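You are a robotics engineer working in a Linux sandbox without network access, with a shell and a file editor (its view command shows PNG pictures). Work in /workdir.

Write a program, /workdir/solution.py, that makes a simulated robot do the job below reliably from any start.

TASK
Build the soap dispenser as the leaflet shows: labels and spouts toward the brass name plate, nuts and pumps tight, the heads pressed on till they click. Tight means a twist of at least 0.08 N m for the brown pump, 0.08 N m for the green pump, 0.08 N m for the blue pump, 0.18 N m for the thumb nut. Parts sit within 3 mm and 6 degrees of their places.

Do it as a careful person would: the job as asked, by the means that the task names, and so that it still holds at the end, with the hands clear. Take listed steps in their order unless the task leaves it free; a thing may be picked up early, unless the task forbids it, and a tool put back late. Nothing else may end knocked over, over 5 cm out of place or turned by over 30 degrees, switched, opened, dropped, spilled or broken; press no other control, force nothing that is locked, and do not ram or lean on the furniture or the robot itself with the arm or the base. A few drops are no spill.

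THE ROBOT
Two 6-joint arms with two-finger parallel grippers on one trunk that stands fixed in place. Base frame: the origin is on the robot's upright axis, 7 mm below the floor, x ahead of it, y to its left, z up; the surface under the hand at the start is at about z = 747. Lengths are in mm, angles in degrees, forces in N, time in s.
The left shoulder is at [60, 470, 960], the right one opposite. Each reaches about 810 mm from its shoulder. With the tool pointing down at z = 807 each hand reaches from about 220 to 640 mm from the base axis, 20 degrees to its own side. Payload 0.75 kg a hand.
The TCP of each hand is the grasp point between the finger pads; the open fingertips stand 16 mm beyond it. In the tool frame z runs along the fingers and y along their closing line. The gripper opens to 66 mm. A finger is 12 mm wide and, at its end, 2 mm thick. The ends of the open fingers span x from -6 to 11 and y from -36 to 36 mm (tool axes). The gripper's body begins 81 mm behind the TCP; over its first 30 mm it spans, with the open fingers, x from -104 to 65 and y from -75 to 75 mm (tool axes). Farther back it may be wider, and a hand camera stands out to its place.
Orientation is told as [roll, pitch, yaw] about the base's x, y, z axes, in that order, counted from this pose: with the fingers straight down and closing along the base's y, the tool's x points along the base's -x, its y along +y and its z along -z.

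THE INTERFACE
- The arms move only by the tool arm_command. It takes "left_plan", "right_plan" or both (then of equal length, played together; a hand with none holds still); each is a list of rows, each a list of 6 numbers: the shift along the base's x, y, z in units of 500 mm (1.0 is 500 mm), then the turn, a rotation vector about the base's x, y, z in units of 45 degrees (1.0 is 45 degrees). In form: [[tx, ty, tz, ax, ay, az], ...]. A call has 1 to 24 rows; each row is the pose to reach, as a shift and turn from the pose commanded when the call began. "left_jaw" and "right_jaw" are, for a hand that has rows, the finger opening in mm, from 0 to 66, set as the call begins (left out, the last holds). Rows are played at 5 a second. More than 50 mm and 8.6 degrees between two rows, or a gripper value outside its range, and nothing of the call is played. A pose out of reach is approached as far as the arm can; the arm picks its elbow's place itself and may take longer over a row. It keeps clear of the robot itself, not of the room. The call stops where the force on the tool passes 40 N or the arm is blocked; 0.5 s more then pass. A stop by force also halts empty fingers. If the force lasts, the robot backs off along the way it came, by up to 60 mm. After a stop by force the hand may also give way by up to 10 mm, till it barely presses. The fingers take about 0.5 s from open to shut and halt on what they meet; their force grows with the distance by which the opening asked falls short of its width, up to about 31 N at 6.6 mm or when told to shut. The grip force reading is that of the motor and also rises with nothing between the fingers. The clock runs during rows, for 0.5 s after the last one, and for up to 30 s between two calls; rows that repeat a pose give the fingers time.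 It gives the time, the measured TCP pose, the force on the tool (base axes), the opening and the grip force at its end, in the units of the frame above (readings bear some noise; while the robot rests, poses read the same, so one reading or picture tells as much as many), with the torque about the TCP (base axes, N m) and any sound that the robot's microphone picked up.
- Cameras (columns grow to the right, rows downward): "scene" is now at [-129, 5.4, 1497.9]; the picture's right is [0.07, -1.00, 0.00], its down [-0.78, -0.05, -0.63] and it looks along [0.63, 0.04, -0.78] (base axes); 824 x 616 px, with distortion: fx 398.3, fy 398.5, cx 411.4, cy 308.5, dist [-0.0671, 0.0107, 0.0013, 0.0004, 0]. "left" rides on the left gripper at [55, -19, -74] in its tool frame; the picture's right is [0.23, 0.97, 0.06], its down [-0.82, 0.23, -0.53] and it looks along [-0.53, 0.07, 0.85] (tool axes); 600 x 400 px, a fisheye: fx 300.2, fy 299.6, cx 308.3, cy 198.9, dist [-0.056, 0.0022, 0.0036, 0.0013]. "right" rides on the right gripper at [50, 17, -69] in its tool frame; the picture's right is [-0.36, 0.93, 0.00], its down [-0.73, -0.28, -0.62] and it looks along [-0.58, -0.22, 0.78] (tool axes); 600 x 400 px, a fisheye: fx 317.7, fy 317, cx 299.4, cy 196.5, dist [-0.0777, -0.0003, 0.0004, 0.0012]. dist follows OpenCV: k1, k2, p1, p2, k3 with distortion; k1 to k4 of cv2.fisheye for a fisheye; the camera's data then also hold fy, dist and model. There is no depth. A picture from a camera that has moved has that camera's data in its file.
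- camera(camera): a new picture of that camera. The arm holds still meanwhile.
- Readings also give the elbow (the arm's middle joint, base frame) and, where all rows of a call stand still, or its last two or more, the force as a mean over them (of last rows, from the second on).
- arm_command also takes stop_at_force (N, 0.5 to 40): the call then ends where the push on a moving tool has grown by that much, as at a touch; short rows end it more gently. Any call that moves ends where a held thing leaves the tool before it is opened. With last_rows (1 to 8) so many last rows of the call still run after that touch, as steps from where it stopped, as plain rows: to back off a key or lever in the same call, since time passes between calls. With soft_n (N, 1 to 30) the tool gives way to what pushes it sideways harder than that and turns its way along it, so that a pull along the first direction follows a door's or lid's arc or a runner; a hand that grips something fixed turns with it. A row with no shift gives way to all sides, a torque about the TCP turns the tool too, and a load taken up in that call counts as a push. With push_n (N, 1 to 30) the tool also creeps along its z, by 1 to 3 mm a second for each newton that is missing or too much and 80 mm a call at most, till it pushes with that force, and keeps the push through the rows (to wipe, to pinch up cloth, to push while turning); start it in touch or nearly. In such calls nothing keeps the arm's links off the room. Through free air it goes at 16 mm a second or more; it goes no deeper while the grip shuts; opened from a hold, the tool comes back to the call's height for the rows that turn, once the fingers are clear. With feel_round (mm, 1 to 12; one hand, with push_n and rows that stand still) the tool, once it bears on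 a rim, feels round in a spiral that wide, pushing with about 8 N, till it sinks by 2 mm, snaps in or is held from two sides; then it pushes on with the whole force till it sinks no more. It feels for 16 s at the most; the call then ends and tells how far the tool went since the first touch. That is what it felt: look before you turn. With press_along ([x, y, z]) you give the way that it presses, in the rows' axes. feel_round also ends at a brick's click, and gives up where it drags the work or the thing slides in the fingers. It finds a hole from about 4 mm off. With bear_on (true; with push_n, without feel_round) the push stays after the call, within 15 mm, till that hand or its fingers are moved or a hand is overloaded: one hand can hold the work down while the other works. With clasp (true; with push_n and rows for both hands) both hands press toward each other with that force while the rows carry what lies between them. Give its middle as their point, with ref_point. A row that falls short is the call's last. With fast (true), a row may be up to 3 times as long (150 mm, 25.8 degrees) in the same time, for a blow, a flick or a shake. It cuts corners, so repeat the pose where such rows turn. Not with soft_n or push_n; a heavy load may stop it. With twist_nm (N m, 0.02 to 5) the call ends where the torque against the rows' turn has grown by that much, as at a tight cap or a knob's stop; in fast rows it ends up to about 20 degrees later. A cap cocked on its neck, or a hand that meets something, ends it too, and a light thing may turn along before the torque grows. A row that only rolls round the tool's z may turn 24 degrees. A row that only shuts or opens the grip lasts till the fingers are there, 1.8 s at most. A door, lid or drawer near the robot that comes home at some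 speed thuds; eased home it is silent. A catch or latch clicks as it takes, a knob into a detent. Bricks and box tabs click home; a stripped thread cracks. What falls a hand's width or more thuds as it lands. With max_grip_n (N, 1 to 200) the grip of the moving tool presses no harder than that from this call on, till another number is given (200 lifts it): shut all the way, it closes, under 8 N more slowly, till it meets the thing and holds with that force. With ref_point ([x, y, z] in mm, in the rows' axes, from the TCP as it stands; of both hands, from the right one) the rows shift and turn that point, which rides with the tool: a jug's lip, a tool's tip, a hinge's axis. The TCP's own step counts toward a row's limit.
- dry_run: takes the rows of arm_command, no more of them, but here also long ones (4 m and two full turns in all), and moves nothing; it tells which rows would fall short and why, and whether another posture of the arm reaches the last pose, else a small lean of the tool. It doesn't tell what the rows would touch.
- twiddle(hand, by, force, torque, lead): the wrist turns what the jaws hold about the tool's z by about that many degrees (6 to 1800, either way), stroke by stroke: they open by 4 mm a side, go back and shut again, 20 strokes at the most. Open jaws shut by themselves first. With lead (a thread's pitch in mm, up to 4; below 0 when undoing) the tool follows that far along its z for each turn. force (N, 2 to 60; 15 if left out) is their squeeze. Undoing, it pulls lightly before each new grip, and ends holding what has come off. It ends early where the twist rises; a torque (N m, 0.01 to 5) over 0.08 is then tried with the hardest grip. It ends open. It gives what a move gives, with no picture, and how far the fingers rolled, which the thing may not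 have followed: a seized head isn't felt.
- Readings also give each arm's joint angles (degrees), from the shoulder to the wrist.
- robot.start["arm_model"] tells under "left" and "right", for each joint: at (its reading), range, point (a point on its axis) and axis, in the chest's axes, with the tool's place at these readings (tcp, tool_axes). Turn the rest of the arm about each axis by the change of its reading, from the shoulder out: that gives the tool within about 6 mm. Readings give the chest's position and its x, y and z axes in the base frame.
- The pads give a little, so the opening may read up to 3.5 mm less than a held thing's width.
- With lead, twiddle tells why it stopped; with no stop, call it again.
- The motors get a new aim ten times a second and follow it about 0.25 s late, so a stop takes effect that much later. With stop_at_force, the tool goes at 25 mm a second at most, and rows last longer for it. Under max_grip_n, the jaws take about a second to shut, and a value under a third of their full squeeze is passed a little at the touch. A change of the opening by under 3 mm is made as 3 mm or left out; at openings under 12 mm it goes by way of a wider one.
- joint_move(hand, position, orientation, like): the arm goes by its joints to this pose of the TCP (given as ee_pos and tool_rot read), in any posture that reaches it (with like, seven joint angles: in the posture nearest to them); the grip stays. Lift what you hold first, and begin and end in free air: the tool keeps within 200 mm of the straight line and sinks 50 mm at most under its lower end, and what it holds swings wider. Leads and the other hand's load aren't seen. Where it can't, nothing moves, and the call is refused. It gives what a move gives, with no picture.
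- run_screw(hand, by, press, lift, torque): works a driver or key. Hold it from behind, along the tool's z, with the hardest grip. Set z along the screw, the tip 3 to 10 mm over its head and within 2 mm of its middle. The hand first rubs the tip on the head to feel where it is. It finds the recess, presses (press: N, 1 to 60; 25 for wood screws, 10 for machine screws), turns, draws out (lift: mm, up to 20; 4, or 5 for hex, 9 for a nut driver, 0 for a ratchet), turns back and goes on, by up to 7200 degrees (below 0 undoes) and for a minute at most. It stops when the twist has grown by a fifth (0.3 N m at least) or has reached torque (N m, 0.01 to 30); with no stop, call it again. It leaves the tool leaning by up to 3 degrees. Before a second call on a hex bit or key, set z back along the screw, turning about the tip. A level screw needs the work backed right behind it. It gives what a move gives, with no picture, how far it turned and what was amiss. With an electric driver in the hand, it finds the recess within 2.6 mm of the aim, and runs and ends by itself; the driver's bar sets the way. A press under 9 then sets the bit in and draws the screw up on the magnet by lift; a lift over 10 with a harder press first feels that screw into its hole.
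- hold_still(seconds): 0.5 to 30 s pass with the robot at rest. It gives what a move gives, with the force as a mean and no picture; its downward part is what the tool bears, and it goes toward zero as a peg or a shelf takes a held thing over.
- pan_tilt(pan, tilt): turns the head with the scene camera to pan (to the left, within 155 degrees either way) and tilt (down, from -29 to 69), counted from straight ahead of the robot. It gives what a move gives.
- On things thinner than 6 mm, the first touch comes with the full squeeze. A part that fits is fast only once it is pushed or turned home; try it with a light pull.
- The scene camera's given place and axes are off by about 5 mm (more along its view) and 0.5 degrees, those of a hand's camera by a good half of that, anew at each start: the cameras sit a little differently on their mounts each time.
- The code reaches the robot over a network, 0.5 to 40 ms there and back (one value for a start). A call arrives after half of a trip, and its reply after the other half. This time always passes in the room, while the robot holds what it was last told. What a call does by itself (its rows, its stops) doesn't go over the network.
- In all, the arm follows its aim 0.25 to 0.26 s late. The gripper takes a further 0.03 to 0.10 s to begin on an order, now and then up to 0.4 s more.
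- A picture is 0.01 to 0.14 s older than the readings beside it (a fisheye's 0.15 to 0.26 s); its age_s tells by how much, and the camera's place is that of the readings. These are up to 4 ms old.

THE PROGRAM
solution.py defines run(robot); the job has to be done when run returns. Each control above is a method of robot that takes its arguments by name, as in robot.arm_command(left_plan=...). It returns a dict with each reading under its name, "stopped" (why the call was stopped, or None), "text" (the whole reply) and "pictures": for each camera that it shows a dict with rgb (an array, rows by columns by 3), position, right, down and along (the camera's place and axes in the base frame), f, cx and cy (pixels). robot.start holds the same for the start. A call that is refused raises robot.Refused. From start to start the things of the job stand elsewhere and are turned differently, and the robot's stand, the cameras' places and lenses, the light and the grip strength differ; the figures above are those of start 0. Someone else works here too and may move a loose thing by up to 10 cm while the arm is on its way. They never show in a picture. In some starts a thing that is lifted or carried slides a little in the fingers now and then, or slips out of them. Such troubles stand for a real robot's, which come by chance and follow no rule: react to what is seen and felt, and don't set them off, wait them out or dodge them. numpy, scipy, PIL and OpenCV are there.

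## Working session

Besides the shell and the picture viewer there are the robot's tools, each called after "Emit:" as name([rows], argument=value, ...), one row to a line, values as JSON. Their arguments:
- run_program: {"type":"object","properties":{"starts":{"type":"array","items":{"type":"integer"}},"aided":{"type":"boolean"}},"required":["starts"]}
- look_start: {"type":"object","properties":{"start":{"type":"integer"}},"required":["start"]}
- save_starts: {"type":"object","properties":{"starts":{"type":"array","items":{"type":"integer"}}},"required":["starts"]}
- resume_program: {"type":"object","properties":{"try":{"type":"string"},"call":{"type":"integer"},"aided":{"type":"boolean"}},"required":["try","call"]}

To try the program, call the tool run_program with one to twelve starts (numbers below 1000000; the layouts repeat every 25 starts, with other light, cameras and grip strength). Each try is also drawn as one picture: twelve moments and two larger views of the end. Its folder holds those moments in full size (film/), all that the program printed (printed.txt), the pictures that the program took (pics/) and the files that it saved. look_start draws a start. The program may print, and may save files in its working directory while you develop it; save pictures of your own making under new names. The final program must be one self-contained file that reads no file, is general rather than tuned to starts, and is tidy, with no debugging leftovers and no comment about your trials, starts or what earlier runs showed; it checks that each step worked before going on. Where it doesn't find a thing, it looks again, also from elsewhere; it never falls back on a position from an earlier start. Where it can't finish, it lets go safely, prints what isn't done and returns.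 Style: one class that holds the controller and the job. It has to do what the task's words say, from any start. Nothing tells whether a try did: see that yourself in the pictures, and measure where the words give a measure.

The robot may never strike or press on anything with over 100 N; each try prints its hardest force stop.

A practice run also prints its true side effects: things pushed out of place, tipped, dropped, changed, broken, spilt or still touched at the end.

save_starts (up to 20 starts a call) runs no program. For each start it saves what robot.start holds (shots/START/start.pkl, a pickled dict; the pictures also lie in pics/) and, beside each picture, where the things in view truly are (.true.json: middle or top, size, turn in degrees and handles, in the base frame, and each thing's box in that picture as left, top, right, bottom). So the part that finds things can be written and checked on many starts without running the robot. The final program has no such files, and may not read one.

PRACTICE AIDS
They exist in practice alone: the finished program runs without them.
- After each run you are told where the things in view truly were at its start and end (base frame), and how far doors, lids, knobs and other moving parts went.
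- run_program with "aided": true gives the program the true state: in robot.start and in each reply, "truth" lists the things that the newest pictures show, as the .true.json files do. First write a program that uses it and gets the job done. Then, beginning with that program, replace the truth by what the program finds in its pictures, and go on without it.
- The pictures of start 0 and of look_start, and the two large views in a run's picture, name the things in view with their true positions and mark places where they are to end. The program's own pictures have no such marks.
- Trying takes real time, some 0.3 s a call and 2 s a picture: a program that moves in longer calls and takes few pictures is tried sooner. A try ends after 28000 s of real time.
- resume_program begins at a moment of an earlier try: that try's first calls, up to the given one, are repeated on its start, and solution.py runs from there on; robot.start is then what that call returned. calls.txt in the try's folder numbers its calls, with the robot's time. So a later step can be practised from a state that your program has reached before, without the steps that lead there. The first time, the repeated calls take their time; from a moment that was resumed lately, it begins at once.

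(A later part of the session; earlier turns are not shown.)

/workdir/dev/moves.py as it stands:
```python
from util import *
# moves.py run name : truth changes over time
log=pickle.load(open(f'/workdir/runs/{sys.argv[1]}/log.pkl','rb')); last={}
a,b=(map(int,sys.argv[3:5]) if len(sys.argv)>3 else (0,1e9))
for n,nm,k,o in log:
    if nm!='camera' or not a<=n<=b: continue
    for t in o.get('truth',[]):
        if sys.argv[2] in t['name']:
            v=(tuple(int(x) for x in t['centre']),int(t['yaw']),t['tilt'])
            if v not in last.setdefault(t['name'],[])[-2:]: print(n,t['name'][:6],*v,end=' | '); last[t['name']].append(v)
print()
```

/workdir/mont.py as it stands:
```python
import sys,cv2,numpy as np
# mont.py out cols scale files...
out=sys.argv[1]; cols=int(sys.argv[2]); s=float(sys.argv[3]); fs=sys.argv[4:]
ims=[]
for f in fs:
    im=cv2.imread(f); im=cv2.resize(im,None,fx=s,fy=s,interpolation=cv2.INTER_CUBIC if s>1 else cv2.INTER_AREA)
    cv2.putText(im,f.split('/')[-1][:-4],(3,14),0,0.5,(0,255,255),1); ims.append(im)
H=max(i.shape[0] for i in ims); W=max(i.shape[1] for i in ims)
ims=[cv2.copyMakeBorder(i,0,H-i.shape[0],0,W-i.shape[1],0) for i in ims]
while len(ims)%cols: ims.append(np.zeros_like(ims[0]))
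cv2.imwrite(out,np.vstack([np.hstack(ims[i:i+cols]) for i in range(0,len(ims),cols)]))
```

Emit:
run_program(starts=[12,13,14,15,16,17,18,19,20,21,22,23], aided=true)

```text
start 12: the program ran to its end; ended at 1594 s after 1023 calls; force stops 0; side effects: none; picture: runs/036_start12/film.png
truly, at the start (base frame, mm): dispenser base middle [523.0, 13.0, 800.0], turned -139.0 degrees; brown bottle middle [454.0, 315.0, 801.0], turned 131.0 degrees; green bottle middle [477.0, 214.0, 801.0], turned 100.0 degrees; blue bottle middle [529.0, 496.0, 801.0], turned 164.0 degrees; lock bar middle [334.0, 279.0, 757.0], turned -108.0 degrees; brown pump middle [470.0, -361.0, 756.0], turned -136.0 degrees; brown pump head middle [645.0, -198.0, 750.0], turned -145.0 degrees; green pump middle [291.0, -77.0, 756.0], turned -127.0 degrees; green pump head middle [668.0, -254.0, 750.0], turned -124.0 degrees; blue pump head middle [405.0, 136.0, 750.0], turned -117.0 degrees; thumb nut middle [363.0, -469.0, 748.0], turned -169.0 degrees; thumb nut middle [346.0, -82.0, 748.0], turned 87.0 degrees; bar rest middle [336.0, 282.0, 747.0], turned -95.0 degrees; pump stand middle [526.0, -302.0, 795.0], turned -103.0 degrees
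truly, at the end (base frame, mm): dispenser base middle [437.0, 102.0, 800.0], turned -138.0 degrees; brown bottle middle [483.0, 144.0, 813.0], turned -139.0 degrees; green bottle middle [437.0, 102.0, 813.0], turned -138.0 degrees; blue bottle middle [391.0, 61.0, 813.0], turned -140.0 degrees; lock bar middle [436.0, 102.0, 850.0], turned -138.0 degrees; brown pump middle [483.0, 144.0, 829.0], turned 14.0 degrees; brown pump head middle [475.0, 152.0, 896.0], turned -137.0 degrees; green pump middle [437.0, 102.0, 829.0], turned -83.0 degrees; green pump head middle [432.0, 112.0, 897.0], turned -150.0 degrees; blue pump middle [391.0, 61.0, 829.0], turned -128.0 degrees; blue pump head middle [383.0, 70.0, 896.0], turned -137.0 degrees; thumb nut middle [523.0, 180.0, 861.0], turned -108.0 degrees; thumb nut middle [350.0, 25.0, 861.0], turned 79.0 degrees; bar rest middle [336.0, 282.0, 747.0], turned -95.0 degrees; pump stand middle [530.0, -303.0, 795.0], turned -103.0 degrees

start 13: the program ran to its end; ended at 1686 s after 1149 calls; force stops 0; side effects: none; picture: runs/036_start13/film.png
truly, at the start (base frame, mm): dispenser base middle [460.0, 57.0, 810.0], turned 10.0 degrees; brown bottle middle [525.0, 184.0, 811.0], turned 177.0 degrees; green bottle middle [420.0, 382.0, 811.0], turned -120.0 degrees; blue bottle middle [523.0, 277.0, 811.0], turned -96.0 degrees; lock bar middle [289.0, 245.0, 767.0], turned -80.0 degrees; brown pump middle [729.0, -207.0, 766.0], turned 6.0 degrees; brown pump head middle [535.0, -380.0, 760.0], turned 127.0 degrees; green pump middle [692.0, -381.0, 766.0], turned 129.0 degrees; green pump head middle [308.0, -105.0, 760.0], turned -125.0 degrees; blue pump middle [578.0, -296.0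, 766.0], turned -20.0 degrees; blue pump head middle [416.0, -254.0, 760.0], turned 89.0 degrees; thumb nut middle [333.0, -368.0, 758.0], turned 175.0 degrees; thumb nut middle [406.0, -113.0, 758.0], turned -115.0 degrees; bar rest middle [292.0, 246.0, 757.0], turned -91.0 degrees; pump stand middle [658.0, -226.0, 805.0], turned -51.0 degrees; leaflet middle [758.0, 167.0, 882.0], turned -71.0 degrees
truly, at the end (base frame, mm): dispenser base middle [369.0, 67.0, 810.0], turned 35.0 degrees; brown bottle middle [318.0, 32.0, 823.0], turned 33.0 degrees; green bottle middle [369.0, 67.0, 823.0], turned 33.0 degrees; blue bottle middle [420.0, 102.0, 823.0], turned 34.0 degrees; lock bar middle [368.0, 66.0, 860.0], turned 34.0 degrees; brown pump middle [318.0, 32.0, 839.0], turned -128.0 degrees; brown pump head middle [325.0, 22.0, 906.0], turned 36.0 degrees; green pump middle [369.0, 67.0, 839.0], turned 27.0 degrees; green pump head middle [377.0, 58.0, 906.0], turned 40.0 degrees; blue pump middle [420.0, 102.0, 839.0], turned -74.0 degrees; blue pump head middle [427.0, 92.0, 906.0], turned 34.0 degrees; thumb nut middle [464.0, 132.0, 871.0], turned 148.0 degrees; thumb nut middle [273.0, 1.0, 871.0], turned -104.0 degrees; bar rest middle [292.0, 246.0, 757.0], turned -91.0 degrees

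start 14: the program ran to its end; ended at 1398 s after 890 calls; force stops 0; side effects: none; picture: runs/036_start14/film.png
truly, at the start (base frame, mm): dispenser base middle [500.0, 146.0, 800.0], turned -95.0 degrees; brown bottle middle [524.0, 345.0, 800.0], turned 85.0 degrees; green bottle middle [600.0, 183.0, 800.0], turned -126.0 degrees; blue bottle middle [595.0, 376.0, 800.0], turned 79.0 degrees; lock bar middle [325.0, 423.0, 756.0], turned 106.0 degrees; brown pump middle [500.0, -78.0, 755.0], turned -112.0 degrees; brown pump head middle [345.0, -110.0, 749.0], turned 55.0 degrees; green pump middle [647.0, 69.0, 755.0], turned -66.0 degrees; green pump head middle [301.0, 88.0, 749.0], turned 77.0 degrees; blue pump middle [403.0, 0.0, 755.0], turned -46.0 degrees; blue pump head middle [438.0, -98.0, 749.0], turned -176.0 degrees; thumb nut middle [273.0, -38.0, 747.0], turned -133.0 degrees; thumb nut middle [302.0, -195.0, 747.0], turned -38.0 degrees; pump stand middle [528.0, -178.0, 794.0], turned -94.0 degrees; bar rest middle [324.0, 421.0, 746.0], turned -100.0 degrees
truly, at the end (base frame, mm): dispenser base middle [458.0, 171.0, 800.0], turned -116.0 degrees; brown bottle middle [485.0, 226.0, 812.0], turned -117.0 degrees; green bottle middle [458.0, 171.0, 812.0], turned -118.0 degrees; blue bottle middle [431.0, 115.0, 812.0], turned -118.0 degrees; lock bar middle [458.0, 171.0, 849.0], turned 64.0 degrees; brown pump middle [485.0, 226.0, 828.0], turned 69.0 degrees; brown pump head middle [475.0, 232.0, 895.0], turned -116.0 degrees; green pump middle [458.0, 171.0, 828.0], turned -155.0 degrees; green pump head middle [448.0, 176.0, 895.0], turned -115.0 degrees; blue pump middle [431.0, 115.0, 828.0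], turned -103.0 degrees; blue pump head middle [420.0, 120.0, 895.0], turned -114.0 degrees; thumb nut middle [509.0, 275.0, 860.0], turned -73.0 degrees; thumb nut middle [407.0, 67.0, 860.0], turned 128.0 degrees; bar rest middle [324.0, 421.0, 746.0], turned -100.0 degrees

start 15: the program ran to its end; ended at 1446 s after 968 calls; force stops 0; side effects: none; picture: runs/036_start15/film.png
truly, at the start (base frame, mm): dispenser base middle [521.0, -6.0, 801.0], turned 39.0 degrees; brown bottle middle [509.0, 308.0, 801.0], turned 26.0 degrees; green bottle middle [558.0, 166.0, 801.0], turned -127.0 degrees; blue bottle middle [624.0, 336.0, 801.0], turned -12.0 degrees; lock bar middle [331.0, 279.0, 757.0], turned -41.0 degrees; brown pump middle [609.0, -171.0, 756.0], turned -33.0 degrees; brown pump head middle [463.0, -314.0, 750.0], turned 38.0 degrees; green pump middle [406.0, -449.0, 756.0], turned -105.0 degrees; green pump head middle [377.0, -200.0, 750.0], turned 152.0 degrees; blue pump middle [648.0, -439.0, 755.0], turned -79.0 degrees; blue pump head middle [367.0, -350.0, 750.0], turned 72.0 degrees; thumb nut middle [585.0, -471.0, 748.0], turned -152.0 degrees; thumb nut middle [305.0, 84.0, 748.0], turned 147.0 degrees; pump stand middle [611.0, -294.0, 795.0], turned -70.0 degrees; bar rest middle [334.0, 274.0, 747.0], turned -60.0 degrees
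truly, at the end (base frame, mm): dispenser base middle [378.0, 55.0, 801.0], turned 35.0 degrees; brown bottle middle [327.0, 19.0, 813.0], turned 35.0 degrees; green bottle middle [378.0, 55.0, 813.0], turned 35.0 degrees; blue bottle middle [429.0, 91.0, 813.0], turned 35.0 degrees; lock bar middle [379.0, 55.0, 850.0], turned -145.0 degrees; brown pump middle [327.0, 19.0, 829.0], turned -34.0 degrees; brown pump head middle [334.0, 10.0, 896.0], turned 36.0 degrees; green pump middle [378.0, 55.0, 829.0], turned -70.0 degrees; green pump head middle [385.0, 46.0, 896.0], turned 37.0 degrees; blue pump middle [429.0, 91.0, 829.0], turned -164.0 degrees; blue pump head middle [433.0, 80.0, 897.0], turned 24.0 degrees; thumb nut middle [283.0, -12.0, 861.0], turned 39.0 degrees; thumb nut middle [473.0, 122.0, 861.0], turned 150.0 degrees; bar rest middle [333.0, 274.0, 747.0], turned -60.0 degrees; coffee spoon middle [191.0, 838.0, 756.0], turned -79.0 degrees

start 16: the program ran to its end; ended at 348 s after 199 calls; force stops 0; side effects: none; picture: runs/036_start16/film.png
truly, at the start (base frame, mm): dispenser base middle [446.0, 85.0, 806.0], turned -172.0 degrees; brown bottle middle [771.0, 318.0, 806.0], turned 67.0 degrees; green bottle middle [569.0, 339.0, 806.0], turned 128.0 degrees; blue bottle middle [687.0, 230.0, 806.0], turned -17.0 degrees; lock bar middle [454.0, 380.0, 762.0], turned 117.0 degrees; brown pump middle [553.0, -80.0, 761.0], turned 33.0 degrees; brown pump head middle [361.0, -187.0, 755.0], turned 153.0 degrees; green pump middle [536.0, -165.0, 761.0], turned 81.0 degrees; green pump head middle [355.0, -85.0, 755.0], turned -39.0 degrees; blue pump middle [369.0, -321.0, 761.0], turned -162.0 degrees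; blue pump head middle [260.0, -154.0, 755.0], turned -44.0 degrees; thumb nut middle [387.0, 187.0, 753.0], turned 24.0 degrees; thumb nut middle [308.0, -35.0, 753.0], turned -16.0 degrees; pump stand middle [495.0, -243.0, 800.0], turned -97.0 degrees; bar rest middle [453.0, 382.0, 752.0], turned -81.0 degrees
truly, at the end (base frame, mm): dispenser base middle [395.0, 105.0, 806.0], turned -159.0 degrees; brown bottle middle [771.0, 318.0, 806.0], turned 67.0 degrees; green bottle middle [569.0, 339.0, 806.0], turned 128.0 degrees; blue bottle middle [687.0, 230.0, 806.0], turned -17.0 degrees; lock bar middle [454.0, 380.0, 762.0], turned 117.0 degrees; brown pump middle [334.0, -428.0, 761.0], turned 115.0 degrees; brown pump head middle [361.0, -187.0, 755.0], turned 153.0 degrees; green pump middle [408.0, -527.0, 761.0], turned 153.0 degrees; green pump head middle [355.0, -85.0, 755.0], turned -39.0 degrees; blue pump middle [369.0, -321.0, 761.0], turned -162.0 degrees; blue pump head middle [260.0, -154.0, 755.0], turned -44.0 degrees; thumb nut middle [387.0, 187.0, 753.0], turned 24.0 degrees; thumb nut middle [308.0, -35.0, 753.0], turned -16.0 degrees; bar rest middle [453.0, 382.0, 752.0], turned -81.0 degrees

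start 17: the program ran to its end; ended at 1233 s after 659 calls; force stops 0; side effects: none; picture: runs/036_start17/film.png
truly, at the start (base frame, mm): dispenser base middle [380.0, -64.0, 800.0], turned -95.0 degrees; brown bottle middle [300.0, 396.0, 800.0], turned 17.0 degrees; green bottle middle [379.0, 119.0, 800.0], turned 50.0 degrees; blue bottle middle [395.0, 282.0, 800.0], turned -97.0 degrees; lock bar middle [263.0, 206.0, 756.0], turned -93.0 degrees; brown pump middle [286.0, -55.0, 755.0], turned -143.0 degrees; brown pump head middle [265.0, 18.0, 749.0], turned -175.0 degrees; green pump middle [310.0, -314.0, 755.0], turned -73.0 degrees; green pump head middle [472.0, -492.0, 749.0], turned 56.0 degrees; blue pump middle [497.0, -169.0, 755.0], turned 78.0 degrees; blue pump head middle [272.0, -189.0, 749.0], turned -154.0 degrees; thumb nut middle [205.0, -163.0, 747.0], turned 162.0 degrees; thumb nut middle [301.0, -395.0, 747.0], turned 6.0 degrees; pump stand middle [503.0, -335.0, 794.0], turned -77.0 degrees; bar rest middle [265.0, 205.0, 746.0], turned -81.0 degrees; leaflet middle [690.0, -18.0, 872.0], turned -89.0 degrees
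truly, at the end (base frame, mm): dispenser base middle [435.0, 165.0, 800.0], turned -111.0 degrees; brown bottle middle [457.0, 222.0, 812.0], turned -111.0 degrees; green bottle middle [435.0, 165.0, 812.0], turned -112.0 degrees; blue bottle middle [413.0, 107.0, 812.0], turned -111.0 degrees; lock bar middle [435.0, 165.0, 850.0], turned 68.0 degrees; brown pump middle [286.0, -55.0, 755.0], turned -143.0 degrees; brown pump head middle [265.0, 18.0, 749.0], turned -175.0 degrees; green pump middle [310.0, -314.0, 755.0], turned -73.0 degrees; green pump head middle [472.0, -492.0, 749.0], turned 56.0 degrees; blue pump middle [497.0, -169.0, 755.0], turned 78.0 degrees; blue pump head middle [272.0, -189.0, 749.0], turned -154.0 degrees; thumb nut middle [182.0, -259.0, 747.0], turned 173.0 degrees; thumb nut middle [393.0, 57.0, 861.0], turned 147.0 degrees; pump stand middle [503.0, -335.0, 794.0], turned -77.0 degrees; bar rest middle [265.0, 205.0, 746.0], turned -81.0 degrees

start 18: the program ran to its end; ended at 1589 s after 1048 calls; force stops 1, the hardest at 46 N; side effects: none; picture: runs/036_start18/film.png
truly, at the start (base frame, mm): dispenser base middle [425.0, 1.0, 802.0], turned -101.0 degrees; brown bottle middle [307.0, -72.0, 803.0], turned 134.0 degrees; green bottle middle [449.0, 209.0, 803.0], turned -89.0 degrees; blue bottle middle [520.0, 191.0, 803.0], turned 147.0 degrees; lock bar middle [320.0, 217.0, 759.0], turned -105.0 degrees; brown pump middle [290.0, -457.0, 758.0], turned 52.0 degrees; brown pump head middle [320.0, -139.0, 752.0], turned 114.0 degrees; green pump middle [440.0, -565.0, 758.0], turned -142.0 degrees; green pump head middle [241.0, -51.0, 752.0], turned 172.0 degrees; blue pump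 middle [525.0, -376.0, 758.0], turned 36.0 degrees; blue pump head middle [378.0, -474.0, 752.0], turned -142.0 degrees; thumb nut middle [299.0, -295.0, 750.0], turned -8.0 degrees; thumb nut middle [616.0, -444.0, 750.0], turned 13.0 degrees; pump stand middle [487.0, -385.0, 797.0], turned -92.0 degrees; bar rest middle [320.0, 217.0, 749.0], turned -96.0 degrees; leaflet middle [754.0, -101.0, 874.0], turned -88.0 degrees
truly, at the end (base frame, mm): dispenser base middle [367.0, -101.0, 802.0], turned -72.0 degrees; brown bottle middle [347.0, -42.0, 815.0], turned -73.0 degrees; green bottle middle [366.0, -102.0, 815.0], turned -73.0 degrees; blue bottle middle [386.0, -160.0, 815.0], turned -73.0 degrees; lock bar middle [367.0, -101.0, 852.0], turned 109.0 degrees; brown pump middle [347.0, -42.0, 831.0], turned -142.0 degrees; brown pump head middle [336.0, -46.0, 898.0], turned -71.0 degrees; green pump middle [366.0, -102.0, 831.0], turned 138.0 degrees; green pump head middle [355.0, -105.0, 898.0], turned -71.0 degrees; blue pump middle [386.0, -160.0, 831.0], turned -99.0 degrees; blue pump head middle [375.0, -164.0, 898.0], turned -71.0 degrees; thumb nut middle [403.0, -211.0, 863.0], turned 6.0 degrees; thumb nut middle [330.0, 9.0, 863.0], turned 6.0 degrees; pump stand middle [491.0, -390.0, 797.0], turned -93.0 degrees; bar rest middle [320.0, 217.0, 749.0], turned -96.0 degrees; coffee spoon middle [258.0, 857.0, 758.0], turned -89.0 degrees

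start 19: the program ran to its end; ended at 1526 s after 1006 calls; force stops 0; side effects: none; picture: runs/036_start19/film.png
truly, at the start (base frame, mm): dispenser base middle [448.0, -1.0, 795.0], turned -13.0 degrees; brown bottle middle [331.0, 215.0, 795.0], turned 179.0 degrees; green bottle middle [395.0, 99.0, 795.0], turned 96.0 degrees; blue bottle middle [624.0, 392.0, 795.0], turned -64.0 degrees; lock bar middle [446.0, 333.0, 751.0], turned 90.0 degrees; brown pump middle [597.0, -376.0, 750.0], turned 16.0 degrees; brown pump head middle [287.0, -383.0, 744.0], turned 41.0 degrees; green pump middle [495.0, -301.0, 750.0], turned -179.0 degrees; green pump head middle [613.0, 67.0, 744.0], turned -69.0 degrees; blue pump middle [306.0, -214.0, 750.0], turned 76.0 degrees; blue pump head middle [462.0, 151.0, 744.0], turned -93.0 degrees; thumb nut middle [398.0, -235.0, 742.0], turned 106.0 degrees; thumb nut middle [355.0, -131.0, 742.0], turned 47.0 degrees; pump stand middle [539.0, -256.0, 789.0], turned -81.0 degrees; bar rest middle [441.0, 332.0, 741.0], turned -92.0 degrees
truly, at the end (base frame, mm): dispenser base middle [368.0, -52.0, 795.0], turned -35.0 degrees; brown bottle middle [317.0, -16.0, 807.0], turned -37.0 degrees; green bottle middle [368.0, -51.0, 807.0], turned -35.0 degrees; blue bottle middle [418.0, -87.0, 807.0], turned -37.0 degrees; lock bar middle [366.0, -52.0, 844.0], turned 145.0 degrees; brown pump middle [317.0, -16.0, 823.0], turned 170.0 degrees; brown pump head middle [311.0, -26.0, 890.0], turned -32.0 degrees; green pump middle [368.0, -51.0, 823.0], turned -8.0 degrees; green pump head middle [361.0, -61.0, 890.0], turned -33.0 degrees; blue pump middle [418.0, -87.0, 823.0], turned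 -63.0 degrees; blue pump head middle [412.0, -97.0, 890.0], turned -33.0 degrees; thumb nut middle [462.0, -119.0, 855.0], turned 65.0 degrees; thumb nut middle [273.0, 15.0, 855.0], turned -102.0 degrees; bar rest middle [442.0, 332.0, 741.0], turned -92.0 degrees

start 20: the program ran to its end; ended at 1416 s after 887 calls; force stops 0; side effects: none; picture: runs/036_start20/film.png
truly, at the start (base frame, mm): dispenser base middle [418.0, 103.0, 798.0], turned -60.0 degrees; brown bottle middle [489.0, 168.0, 799.0], turned 39.0 degrees; green bottle middle [427.0, 406.0, 799.0], turned -28.0 degrees; blue bottle middle [242.0, 230.0, 799.0], turned -81.0 degrees; lock bar middle [281.0, 435.0, 755.0], turned 80.0 degrees; brown pump middle [385.0, -144.0, 754.0], turned -42.0 degrees; brown pump head middle [560.0, 142.0, 748.0], turned -148.0 degrees; green pump middle [516.0, -281.0, 754.0], turned -71.0 degrees; green pump head middle [272.0, 84.0, 748.0], turned -56.0 degrees; blue pump middle [382.0, -64.0, 754.0], turned 9.0 degrees; blue pump head middle [339.0, 20.0, 748.0], turned -171.0 degrees; thumb nut middle [469.0, -112.0, 746.0], turned 34.0 degrees; thumb nut middle [564.0, 68.0, 746.0], turned 155.0 degrees; bar rest middle [281.0, 441.0, 745.0], turned -110.0 degrees; leaflet middle [755.0, 264.0, 870.0], turned -79.0 degrees; pump stand middle [616.0, -109.0, 793.0], turned -80.0 degrees
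truly, at the end (base frame, mm): dispenser base middle [347.0, 118.0, 798.0], turned -94.0 degrees; brown bottle middle [351.0, 180.0, 811.0], turned -96.0 degrees; green bottle middle [347.0, 118.0, 811.0], turned -96.0 degrees; blue bottle middle [342.0, 57.0, 811.0], turned -96.0 degrees; lock bar middle [346.0, 118.0, 848.0], turned -94.0 degrees; brown pump middle [351.0, 180.0, 827.0], turned 98.0 degrees; brown pump head middle [340.0, 181.0, 894.0], turned -93.0 degrees; green pump middle [347.0, 118.0, 827.0], turned -76.0 degrees; green pump head middle [335.0, 119.0, 894.0], turned -93.0 degrees; blue pump middle [342.0, 57.0, 827.0], turned -94.0 degrees; blue pump head middle [330.0, 58.0, 894.0], turned -96.0 degrees; thumb nut middle [338.0, 3.0, 859.0], turned -80.0 degrees; thumb nut middle [355.0, 234.0, 859.0], turned 146.0 degrees; bar rest middle [281.0, 441.0, 745.0], turned -110.0 degrees

start 21: the program ran to its end; ended at 1520 s after 993 calls; force stops 0; side effects: none; picture: runs/036_start21/film.png
truly, at the start (base frame, mm): dispenser base middle [482.0, 9.0, 806.0], turned -89.0 degrees; brown bottle middle [527.0, 200.0, 806.0], turned 123.0 degrees; green bottle middle [552.0, 434.0, 806.0], turned -133.0 degrees; blue bottle middle [284.0, 245.0, 806.0], turned 137.0 degrees; lock bar middle [415.0, 311.0, 762.0], turned -98.0 degrees; brown pump middle [668.0, -30.0, 761.0], turned 73.0 degrees; brown pump head middle [505.0, -253.0, 755.0], turned -93.0 degrees; green pump middle [411.0, -202.0, 761.0], turned 155.0 degrees; green pump head middle [407.0, -335.0, 755.0], turned -140.0 degrees; blue pump middle [344.0, -255.0, 761.0], turned -33.0 degrees; blue pump head middle [705.0, -386.0, 755.0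], turned 138.0 degrees; thumb nut middle [533.0, -351.0, 753.0], turned 170.0 degrees; thumb nut middle [481.0, -364.0, 753.0], turned -119.0 degrees; bar rest middle [410.0, 314.0, 752.0], turned -102.0 degrees; pump stand middle [628.0, -230.0, 800.0], turned -57.0 degrees
truly, at the end (base frame, mm): dispenser base middle [333.0, -30.0, 806.0], turned -92.0 degrees; brown bottle middle [335.0, 32.0, 818.0], turned -94.0 degrees; green bottle middle [332.0, -30.0, 818.0], turned -93.0 degrees; blue bottle middle [330.0, -92.0, 818.0], turned -93.0 degrees; lock bar middle [334.0, -29.0, 856.0], turned -92.0 degrees; brown pump middle [335.0, 32.0, 835.0], turned 169.0 degrees; brown pump head middle [323.0, 33.0, 902.0], turned -93.0 degrees; green pump middle [332.0, -30.0, 835.0], turned 167.0 degrees; green pump head middle [321.0, -29.0, 902.0], turned -95.0 degrees; blue pump middle [330.0, -92.0, 835.0], turned -129.0 degrees; blue pump head middle [319.0, -91.0, 902.0], turned -94.0 degrees; thumb nut middle [337.0, 86.0, 867.0], turned -114.0 degrees; thumb nut middle [329.0, -146.0, 867.0], turned -101.0 degrees; bar rest middle [410.0, 314.0, 752.0], turned -102.0 degrees

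start 22: the program ran to its end; ended at 3029 s after 1563 calls; force stops 0; side effects: ds pump blue on the floor; picture: runs/036_start22/film.png
truly, at the start (base frame, mm): dispenser base middle [533.0, 42.0, 802.0], turned -166.0 degrees; brown bottle middle [524.0, 378.0, 803.0], turned 29.0 degrees; green bottle middle [617.0, 163.0, 803.0], turned 170.0 degrees; blue bottle middle [555.0, 248.0, 803.0], turned -63.0 degrees; lock bar middle [320.0, 221.0, 759.0], turned -91.0 degrees; brown pump middle [703.0, -267.0, 758.0], turned -150.0 degrees; brown pump head middle [357.0, -75.0, 752.0], turned -163.0 degrees; green pump middle [570.0, -91.0, 758.0], turned -107.0 degrees; green pump head middle [657.0, 231.0, 752.0], turned -9.0 degrees; blue pump middle [372.0, -173.0, 758.0], turned -177.0 degrees; blue pump head middle [519.0, -363.0, 752.0], turned -37.0 degrees; thumb nut middle [529.0, -260.0, 750.0], turned 75.0 degrees; thumb nut middle [478.0, 232.0, 750.0], turned 116.0 degrees; bar rest middle [315.0, 221.0, 749.0], turned -83.0 degrees; pump stand middle [602.0, -161.0, 797.0], turned -36.0 degrees
truly, at the end (base frame, mm): dispenser base middle [358.0, -63.0, 802.0], turned 154.0 degrees; brown bottle middle [414.0, -90.0, 815.0], turned 152.0 degrees; green bottle middle [358.0, -63.0, 815.0], turned 152.0 degrees; blue bottle middle [301.0, -36.0, 815.0], turned 154.0 degrees; lock bar middle [359.0, -62.0, 852.0], turned 154.0 degrees; brown pump middle [414.0, -90.0, 831.0], turned -49.0 degrees; brown pump head middle [399.0, -243.0, 752.0], turned -78.0 degrees; green pump middle [358.0, -63.0, 831.0], turned -166.0 degrees; green pump head middle [657.0, 231.0, 752.0], turned -9.0 degrees; blue pump middle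 [164.0, -343.0, 18.0], turned 22.0 degrees; blue pump head middle [519.0, -363.0, 752.0], turned -37.0 degrees; thumb nut middle [462.0, -114.0, 863.0], turned 178.0 degrees; thumb nut middle [254.0, -12.0, 863.0], turned 70.0 degrees; bar rest middle [315.0, 221.0, 749.0], turned -83.0 degrees

start 23: the program ran to its end; ended at 1702 s after 1158 calls; force stops 0; side effects: none; picture: runs/036_start23/film.png
truly, at the start (base frame, mm): dispenser base middle [538.0, 32.0, 801.0], turned -96.0 degrees; brown bottle middle [572.0, 293.0, 801.0], turned -148.0 degrees; green bottle middle [686.0, 559.0, 801.0], turned -113.0 degrees; blue bottle middle [604.0, 409.0, 801.0], turned 25.0 degrees; lock bar middle [430.0, 260.0, 757.0], turned 80.0 degrees; brown pump middle [571.0, -392.0, 756.0], turned -75.0 degrees; brown pump head middle [449.0, -92.0, 750.0], turned -57.0 degrees; green pump middle [630.0, -5.0, 756.0], turned 61.0 degrees; green pump head middle [444.0, -6.0, 750.0], turned -141.0 degrees; blue pump middle [329.0, -311.0, 756.0], turned -73.0 degrees; blue pump head middle [358.0, -97.0, 750.0], turned 26.0 degrees; thumb nut middle [498.0, -266.0, 748.0], turned -72.0 degrees; thumb nut middle [348.0, -219.0, 748.0], turned -72.0 degrees; bar rest middle [435.0, 262.0, 747.0], turned -98.0 degrees; pump stand middle [680.0, -220.0, 795.0], turned -155.0 degrees
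truly, at the end (base frame, mm): dispenser base middle [566.0, 341.0, 801.0], turned -103.0 degrees; brown bottle middle [580.0, 402.0, 813.0], turned -105.0 degrees; green bottle middle [566.0, 341.0, 813.0], turned -104.0 degrees; blue bottle middle [551.0, 281.0, 813.0], turned -105.0 degrees; lock bar middle [565.0, 340.0, 851.0], turned -103.0 degrees; brown pump middle [580.0, 402.0, 830.0], turned 59.0 degrees; brown pump head middle [568.0, 404.0, 897.0], turned -103.0 degrees; green pump middle [566.0, 341.0, 830.0], turned -73.0 degrees; green pump head middle [555.0, 344.0, 896.0], turned -103.0 degrees; blue pump middle [551.0, 281.0, 830.0], turned -143.0 degrees; blue pump head middle [540.0, 283.0, 896.0], turned -100.0 degrees; thumb nut middle [539.0, 228.0, 862.0], turned -11.0 degrees; thumb nut middle [592.0, 454.0, 862.0], turned 119.0 degrees; bar rest middle [435.0, 262.0, 747.0], turned -98.0 degrees
```

```bash
cd /workdir; cat > sm <<'E'
#!/bin/bash
# sm run : verdicts and troubles
for d in $(ls -d runs/$1_start* | sort -V); do r=$(basename $d); echo "== $r $(grep VERDICT $d/dev.txt | tr -s ' ' | cut -c1-150) $(grep -c Traceback $d/dev.txt)"; grep -A1 '^Trouble' $d/dev.txt | grep -v '^--' | paste - - | sed -E 's/Trouble: (.*)\t(\[[0-9]+\]) TROUBLE (.*)/\2 \1 | \3/; s/; the commanded pose is now the measured one//; s/ < /</g' | uniq -c -f1 | tr -s ' ' | cut -c1-170; done
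E
chmod +x sm; ./sm 036
```

```text
== 036_start12 [1023] VERDICT 11 done worst [ 2.12 12.12] gH:[ -0.59 0.38 2. 2. -11.96] 0
 1 [82] the brown pump isn't where it was | confirm<grasp<pick<relay<set_aside<clear_way<place_base
 1 [309] the left arm was stopped: stopped in row 8 (left hand): the held thing left the tool | swing<follow_route<travel<fetch<mount<install
== 036_start13 [1149] VERDICT 12 done worst [1.88 5.47] gH:[-0.18 -0.2 1. 1. 5.37] 0
 1 [319] the right arm was stopped: stopped in row 5 (right hand): the held thing left the tool | swing<glide<pick<fetch<mount<install
 1 [697] the green pump isn't where it was | confirm<grasp<pick<relay<set_aside<fetch<mount<install
 1 [749] the right hand can't reach its goal | line<glide<line_up<mount<install
 1 [943] the brown head isn't where it was | confirm<grasp<pick<fetch<mount<install
 1 [960] the brown head has slid in the fingers | check_hold<fetch<mount<install
== 036_start14 [890] VERDICT 12 done worst [1.09 2.14]  0
== 036_start15 [968] VERDICT 11 done worst [ 1.32 11.31] bH:[ -0.28 -0.43 0.94 0. -11.31] 0
 1 [195] the left arm was stopped: stopped in row 5 (left hand): the held thing left the tool | swing<glide<pick<fetch<mount<install
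 1 [683] the right arm was stopped: stopped in row 4 (right hand): the held thing left the tool | swing<glide<pick<fetch<mount<install
== 036_start16 [199] VERDICT 0 done worst [0 0]  0
 9 [169] the front of the brown bottle can't be made out | read_mark<fetch<mount<install
== 036_start17 [659] VERDICT 5 done worst [0.93 0.68]  0
 1 [293] the first nut has slid in the fingers | check_hold<line_up<mount<install
 1 [386] something has come in the way to the second nut | grasp<pick<relay<set_aside<fetch<mount<install
 1 [393] the second nut isn't where it was | confirm<grasp<pick<relay<set_aside<fetch<mount<install
 7 [495] the second nut can't be moved | set_aside<fetch<mount<install
== 036_start18 [1048] VERDICT 11 done worst [1.92 1.65]  0
 1 [178] the right arm was stopped: stopped in row 4 (right hand): the force on the tool passed its limit at 46 N (the readings are from after the stop) | swing<glide<set
 1 [188] the brown head isn't where it was | confirm<grasp<pick<relay<set_aside<clear_way<place_base
 1 [906] the right arm was stopped: None | swing<glide<settle<grasp<pick<fetch<mount<install
== 036_start19 [1006] VERDICT 12 done worst [2.5 3.02] bar:[-2.04 -1.36 -0.51 0. 0.02] 0
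 1 [44] the brown pump isn't where it was | confirm<grasp<pick<relay<set_aside<clear_way<place_base
== 036_start20 [887] VERDICT 12 done worst [1.53 1.82]  0
== 036_start21 [993] VERDICT 12 done worst [1.89 3.54] gH:[-0.19 -0.69 1. 0. -3.54] 0
 1 [75] the grip missed the brown pump | shut<grasp<pick<relay<set_aside<clear_way<place_base
 1 [90] no free way for the right hand | route<follow_route<travel<relay<set_aside<clear_way<place_base
== 036_start22 [1563] VERDICT 8 done worst [1.64 1.89]  0
 1 [430] the first nut has slid in the fingers | check_hold<line_up<mount<install
 9 [960] the blue pump is nowhere to be seen | find<fetch<mount<install
== 036_start23 [1158] VERDICT 12 done worst [1.43 2.72]  0
 1 [333] the first nut has slid in the fingers | check_hold<line_up<mount<install
 1 [509] the second nut has slid in the fingers | check_hold<line_up<mount<install
```

```bash
cd /workdir; cat > pt <<'E'
#!/bin/bash
# pt run 'part' : the log of a part
./lq $1 | awk -v p="BEGIN $2" 'index($0,"BEGIN"){on=index($0,p)} on'
E
chmod +x pt; ./pt 036_start12 'green head'; ./pt 036_start15 'blue head'; ./pt 036_start13 'green head'
```

```text
[894] BEGIN green head t 1417.1
[894] move green head right 4.9 [305. -75. 739.58] 25 27.5 [ 0. 0. 70.]
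[905] gripped green head 23.6 [ 1.03 -0.03 0.15 -0.3 -0.12 -0.03]
[912] slid green head 2.9
[920] move green head left 1.2 [434.87 104.26 885.41] 25 17.9 [ 0. 0. 70.]
[929] gripped green head 24.0 [-0.85 -0.63 -1.68 0.01 0.15 -0.11]
[938] line [-1.16 1.56 17.56] [0.11 0.23 0.34]
[938] truly [ -0.26 -3.74 29. 1. -12.9 ]
[940] line [-1.37 0.6 9.33] [ 0.04 0.07 -0.21]
[940] truly [ 0.6 -3.04 21. 1. -13.9 ]
[942] line [-1.63 0.56 1.35] [ 0.21 -0.05 -0.19]
[942] truly [ 0.61 -3.04 13. 1. -13.86]
[944] line [ 0.08 -0.38 0.39] [-0.19 -0.21 0.17]
[944] truly [ 0.33 -1.59 12. 0. -12.87]
[946] push 12 [1.7, -2.1, 8.4] [433.85 105.14 910.29]
[947] push 16 [-0.5, -0.9, 11.5] [433.2 106.29 909.44]
[948] push 20 [1.4, -1.6, 15.4] [432.97 106.68 908.53]
[949] heard: snap
[949] push 24 [1.3, -1.0, 14.4] [432.58 106.91 905.14]
[953] jump green head [ 71.55 0.81 -0.53 0.34 1.13 1.73 -12.41]
[953] seated green head [ 0.99 -0.71 0.27 0.68 0.89 -12.9 ] 60 74
[953] truly [ -0.67 0.52 2. 3. -11.91]
[955] seated green head [ 1.29 -0.24 0.5 0.81 0.89 -14.84] 60 74
[955] truly [ -0.68 0.55 2. 3. -11.95]
[878] BEGIN blue head t 1323.5
[878] move blue head right 3.1 [ 320. -150. 739.17] 25 9.0 [ 0. 0. 70.]
[891] gripped blue head 24.2 [-0.23 -0.19 -1.44 0.23 -0.18 -0.03]
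[902] move blue head left 2.4 [430.06 89.8 885.72] 25 27.0 [ 0. 0. 70.]
[910] gripped blue head 23.9 [-0.32 0.02 -0.17 -0.02 0.33 0.02]
[918] line [ 0.97 -1.41 22.21] [-0.35 0.03 0.24]
[918] truly [ 0.15 -0.36 32.94 1. -13.25]
[920] line [ 0.01 1.21 10.99] [0.13 0.02 0.3 ]
[920] truly [ 0.47 1.89 20.94 1. -13.23]
[922] line [0.32 1.16 5.47] [ 0.17 -0.05 0.43]
[922] truly [ 0.46 1.92 15.95 1. -13.23]
[924] line [-0.88 0.04 1.37] [ 0.07 0.2 -0.14]
[924] truly [ -0.94 1.69 11.95 1. -13.22]
[926] line [-0.92 0.01 1.02] [ 0.05 0.21 -0.13]
[926] truly [ -0.95 1.69 11.95 1. -13.22]
[928] line [-0.87 0.2 0.38] [ 0.12 0.23 -0.19]
[928] truly [ -0.95 1.7 10.95 1. -13.22]
[930] line [ 0.86 -0.19 0.89] [-0.2 -0.21 -0.24]
[930] truly [ 0.69 0.55 11.95 1. -13.22]
[932] line [-0.68 -0.86 -0.33] [-0.55 0.32 -0.02]
[932] truly [ -1.53 0.9 9.95 1. -13.22]
[934] line [-0.19 -0.14 -0.58] [-0.58 0.4 0.31]
[934] truly [ -0.14 1.14 9.95 1. -13.22]
[936] push 12 [5.7, -5.6, 8.5] [427.62 91.75 913.72]
[937] push 16 [6.0, -7.9, 8.8] [426.91 92.72 912.11]
[938] push 20 [8.3, -8.2, 14.9] [426.84 92.93 910.73]
[939] push 24 [3.0, -3.0, 15.0] [425.53 94.3 908.81]
[941] sunk [-0.26 0.51 2.1 1.29 0.63 0.08] [2.5, -2.7, -1.7]
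[941] truly [ 0.2 3.35 1.95 2. -13.22]
[944] jump blue head [ 81.78 1.53 -1.77 0.96 3.24 1.45 -11.45]
[954] push 12 [1.1, -1.8, 3.9] [431.86 86.14 924.35]
[955] push 16 [7.2, -6.5, 13.7] [432.24 86.44 923.66]
[956] push 20 [-3.8, 4.9, 12.7] [431.81 86.85 923.56]
[957] heard: snap
[957] push 24 [3.8, -2.2, 17.4] [431.8 86.95 923.47]
[961] seated blue head [ 0.63 -0.19 1.44 1.31 0.78 -11.31] 74 74
[961] truly [ -0.28 -0.33 0.94 0. -11.27]
[963] seated blue head [ 0.86 -0.28 1.53 1.21 0.67 -11.4 ] 63 74
[963] truly [ -0.28 -0.35 0.94 0. -11.26]
Not done: blue head
[968] VERDICT 11 done worst [ 1.32 11.31] bH:[ -0.28 -0.43 0.94 0. -11.31]
calls 968 real 1874 sim 1446.2 cpu 173
[1025] BEGIN green head t 1511.3
[1025] move green head right 2.1 [ 320. -150. 746.2] 25 0.9 [ 0. 0. 70.]
[1030] jump brown bottle [59.95 -3.04 -0.39 -0.14 0.14 -1.11 -2.55]
[1035] gripped green head 24.0 [ 0.31 0.8 -0.3 -0.27 0.12 -0.03]
[1049] move green head right 1.8 [367.67 67.22 892.52] 25 27.0 [ 0. 0. 70.]
[1055] gripped green head 24.0 [ 0.56 -0.1 -0.31 0.13 0.16 -0.04]
[1062] slid green head 3.7
[1062] jump green head [37.13 0.17 0.83 -0.31 4.31 -0.21 4.16]
[1062] odd green head 36
[1064] line [-1.32 1.5 19.64] [ 0. -0.01 0.31]
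[1064] truly [-1.94 0.99 30.99 1. 5.34]
[1066] line [ 0.86 3.2 16.18] [ 0.65 -0.3 0.08]
[1066] truly [ 1.06 1.51 27. 2. 4.34]
[1068] line [-0.64 -1.03 6.17] [-0.09 -0.05 0.07]
[1068] truly [-2. -1.24 17. 1. 4.34]
[1070] line [ 0.89 -0.95 0.11] [-0.39 0.23 -0.07]
[1070] truly [-1.15 -1.82 10. 1. 4.35]
[1072] line [ 0.37 0.11 -0.06] [-0.25 0.27 -0.05]
[1072] truly [-1.4 -0.43 11. 1. 4.35]
[1074] push 12 [-3.3, -4.7, 7.1] [367.64 66.89 917.78]
[1075] push 16 [2.1, 2.9, 11.7] [367.32 66.59 916.81]
[1076] push 20 [-3.2, -3.7, 12.6] [367.37 66.19 916.11]
[1077] heard: snap
[1077] push 24 [4.8, 8.7, 18.1] [366.52 65.48 912.28]
[1081] seated green head [ 0.34 0.37 0.24 -0.44 0.33 4.69] 70 71
[1081] truly [-0.18 -0.21 1. 2. 5.29]
```

```bash
cd /workdir; python dev/moves.py 036_start12 'green pump head' 890 960 | cut -c1-900; python dev/moves.py 036_start15 'blue pump head' 870 920 | cut -c1-900;  ./lg 036_start12 914 938 | grep -v seek; ./lg 036_start15 900 918 | grep -v seek; python mont.py v/a.png 3 0.62 $(ls runs/036_start12/o/* | awk -F/ '$4>"0923" && $4<"0937"' | tail -3) $(ls runs/036_start15/o/* | awk -F/ '$4>"0905" && $4<"0917"' | tail -3)
```

```text
894 green  (668, -254, 750) -124 0 | 909 green  (669, -253, 821) -123 0 | 912 green  (297, -70, 822) -122 1 | 917 green  (298, -69, 750) -123 0 | 933 green  (297, -70, 822) -123 1 | 935 green  (430, 115, 950) -152 1 | 938 green  (429, 115, 924) -151 1 | 940 green  (429, 114, 916) -152 1 | 942 green  (429, 114, 908) -152 1 | 944 green  (430, 113, 907) -151 0 | 953 green  (432, 112, 897) -150 3 | 
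878 blue p (367, -350, 750) 72 0 | 895 blue p (367, -351, 820) 72 0 | 897 blue p (324, -159, 819) 24 1 | 902 blue p (323, -159, 750) 23 0 | 914 blue p (324, -159, 822) 23 0 | 916 blue p (432, 81, 951) 22 1 | 918 blue p (433, 80, 929) 22 1 | 920 blue p (432, 82, 917) 22 1 | 
[917] right lf:63 base:72 st:63 gH:63
[920] right base:63 st:69 bar:42 gB:43 bB:82 rP:54 gP:58 bP:58 rH:57 gH:74 bH:47 1N:77
[920] move green head left 1.2 [434.87 104.26 885.41] 25 17.9 [ 0. 0. 70.]
[925] left lf:72 base:68 st:60 bB:48 gH:52
[927] left lf:67 base:58 st:64 gH:52
[929] gripped green head 24.0 [-0.85 -0.63 -1.68 0.01 0.15 -0.11]
[933] left base:68 st:57 bB:53 gH:76
[935] left lf:72 bar:29 rB:82 rP:64 gP:55 bP:69 rH:62 gH:57 1N:86 2N:78
[938] left lf:78 base:58 bar:42 rB:80 rP:69 gP:63 bP:71 rH:58 gH:58 1N:76 2N:75
[938] line [-1.16 1.56 17.56] [0.11 0.23 0.34]
[938] truly [ -0.26 -3.74 29. 1. -12.9 ]
[902] right base:47 bH:66
[902] move blue head left 2.4 [430.06 89.8 885.72] 25 27.0 [ 0. 0. 70.]
[906] left bH:59
[908] left bH:54
[910] gripped blue head 23.9 [-0.32 0.02 -0.17 -0.02 0.33 0.02]
[914] left bH:71
[916] left lf:76 base:48 bar:46 rP:82 gP:84 bP:64 rH:68 gH:73 bH:64 1N:75
[918] left lf:74 base:50 bar:52 rP:76 gP:78 bP:59 rH:69 gH:74 bH:65 1N:71
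[918] line [ 0.97 -1.41 22.21] [-0.35 0.03 0.24]
[918] truly [ 0.15 -0.36 32.94 1. -13.25]
```

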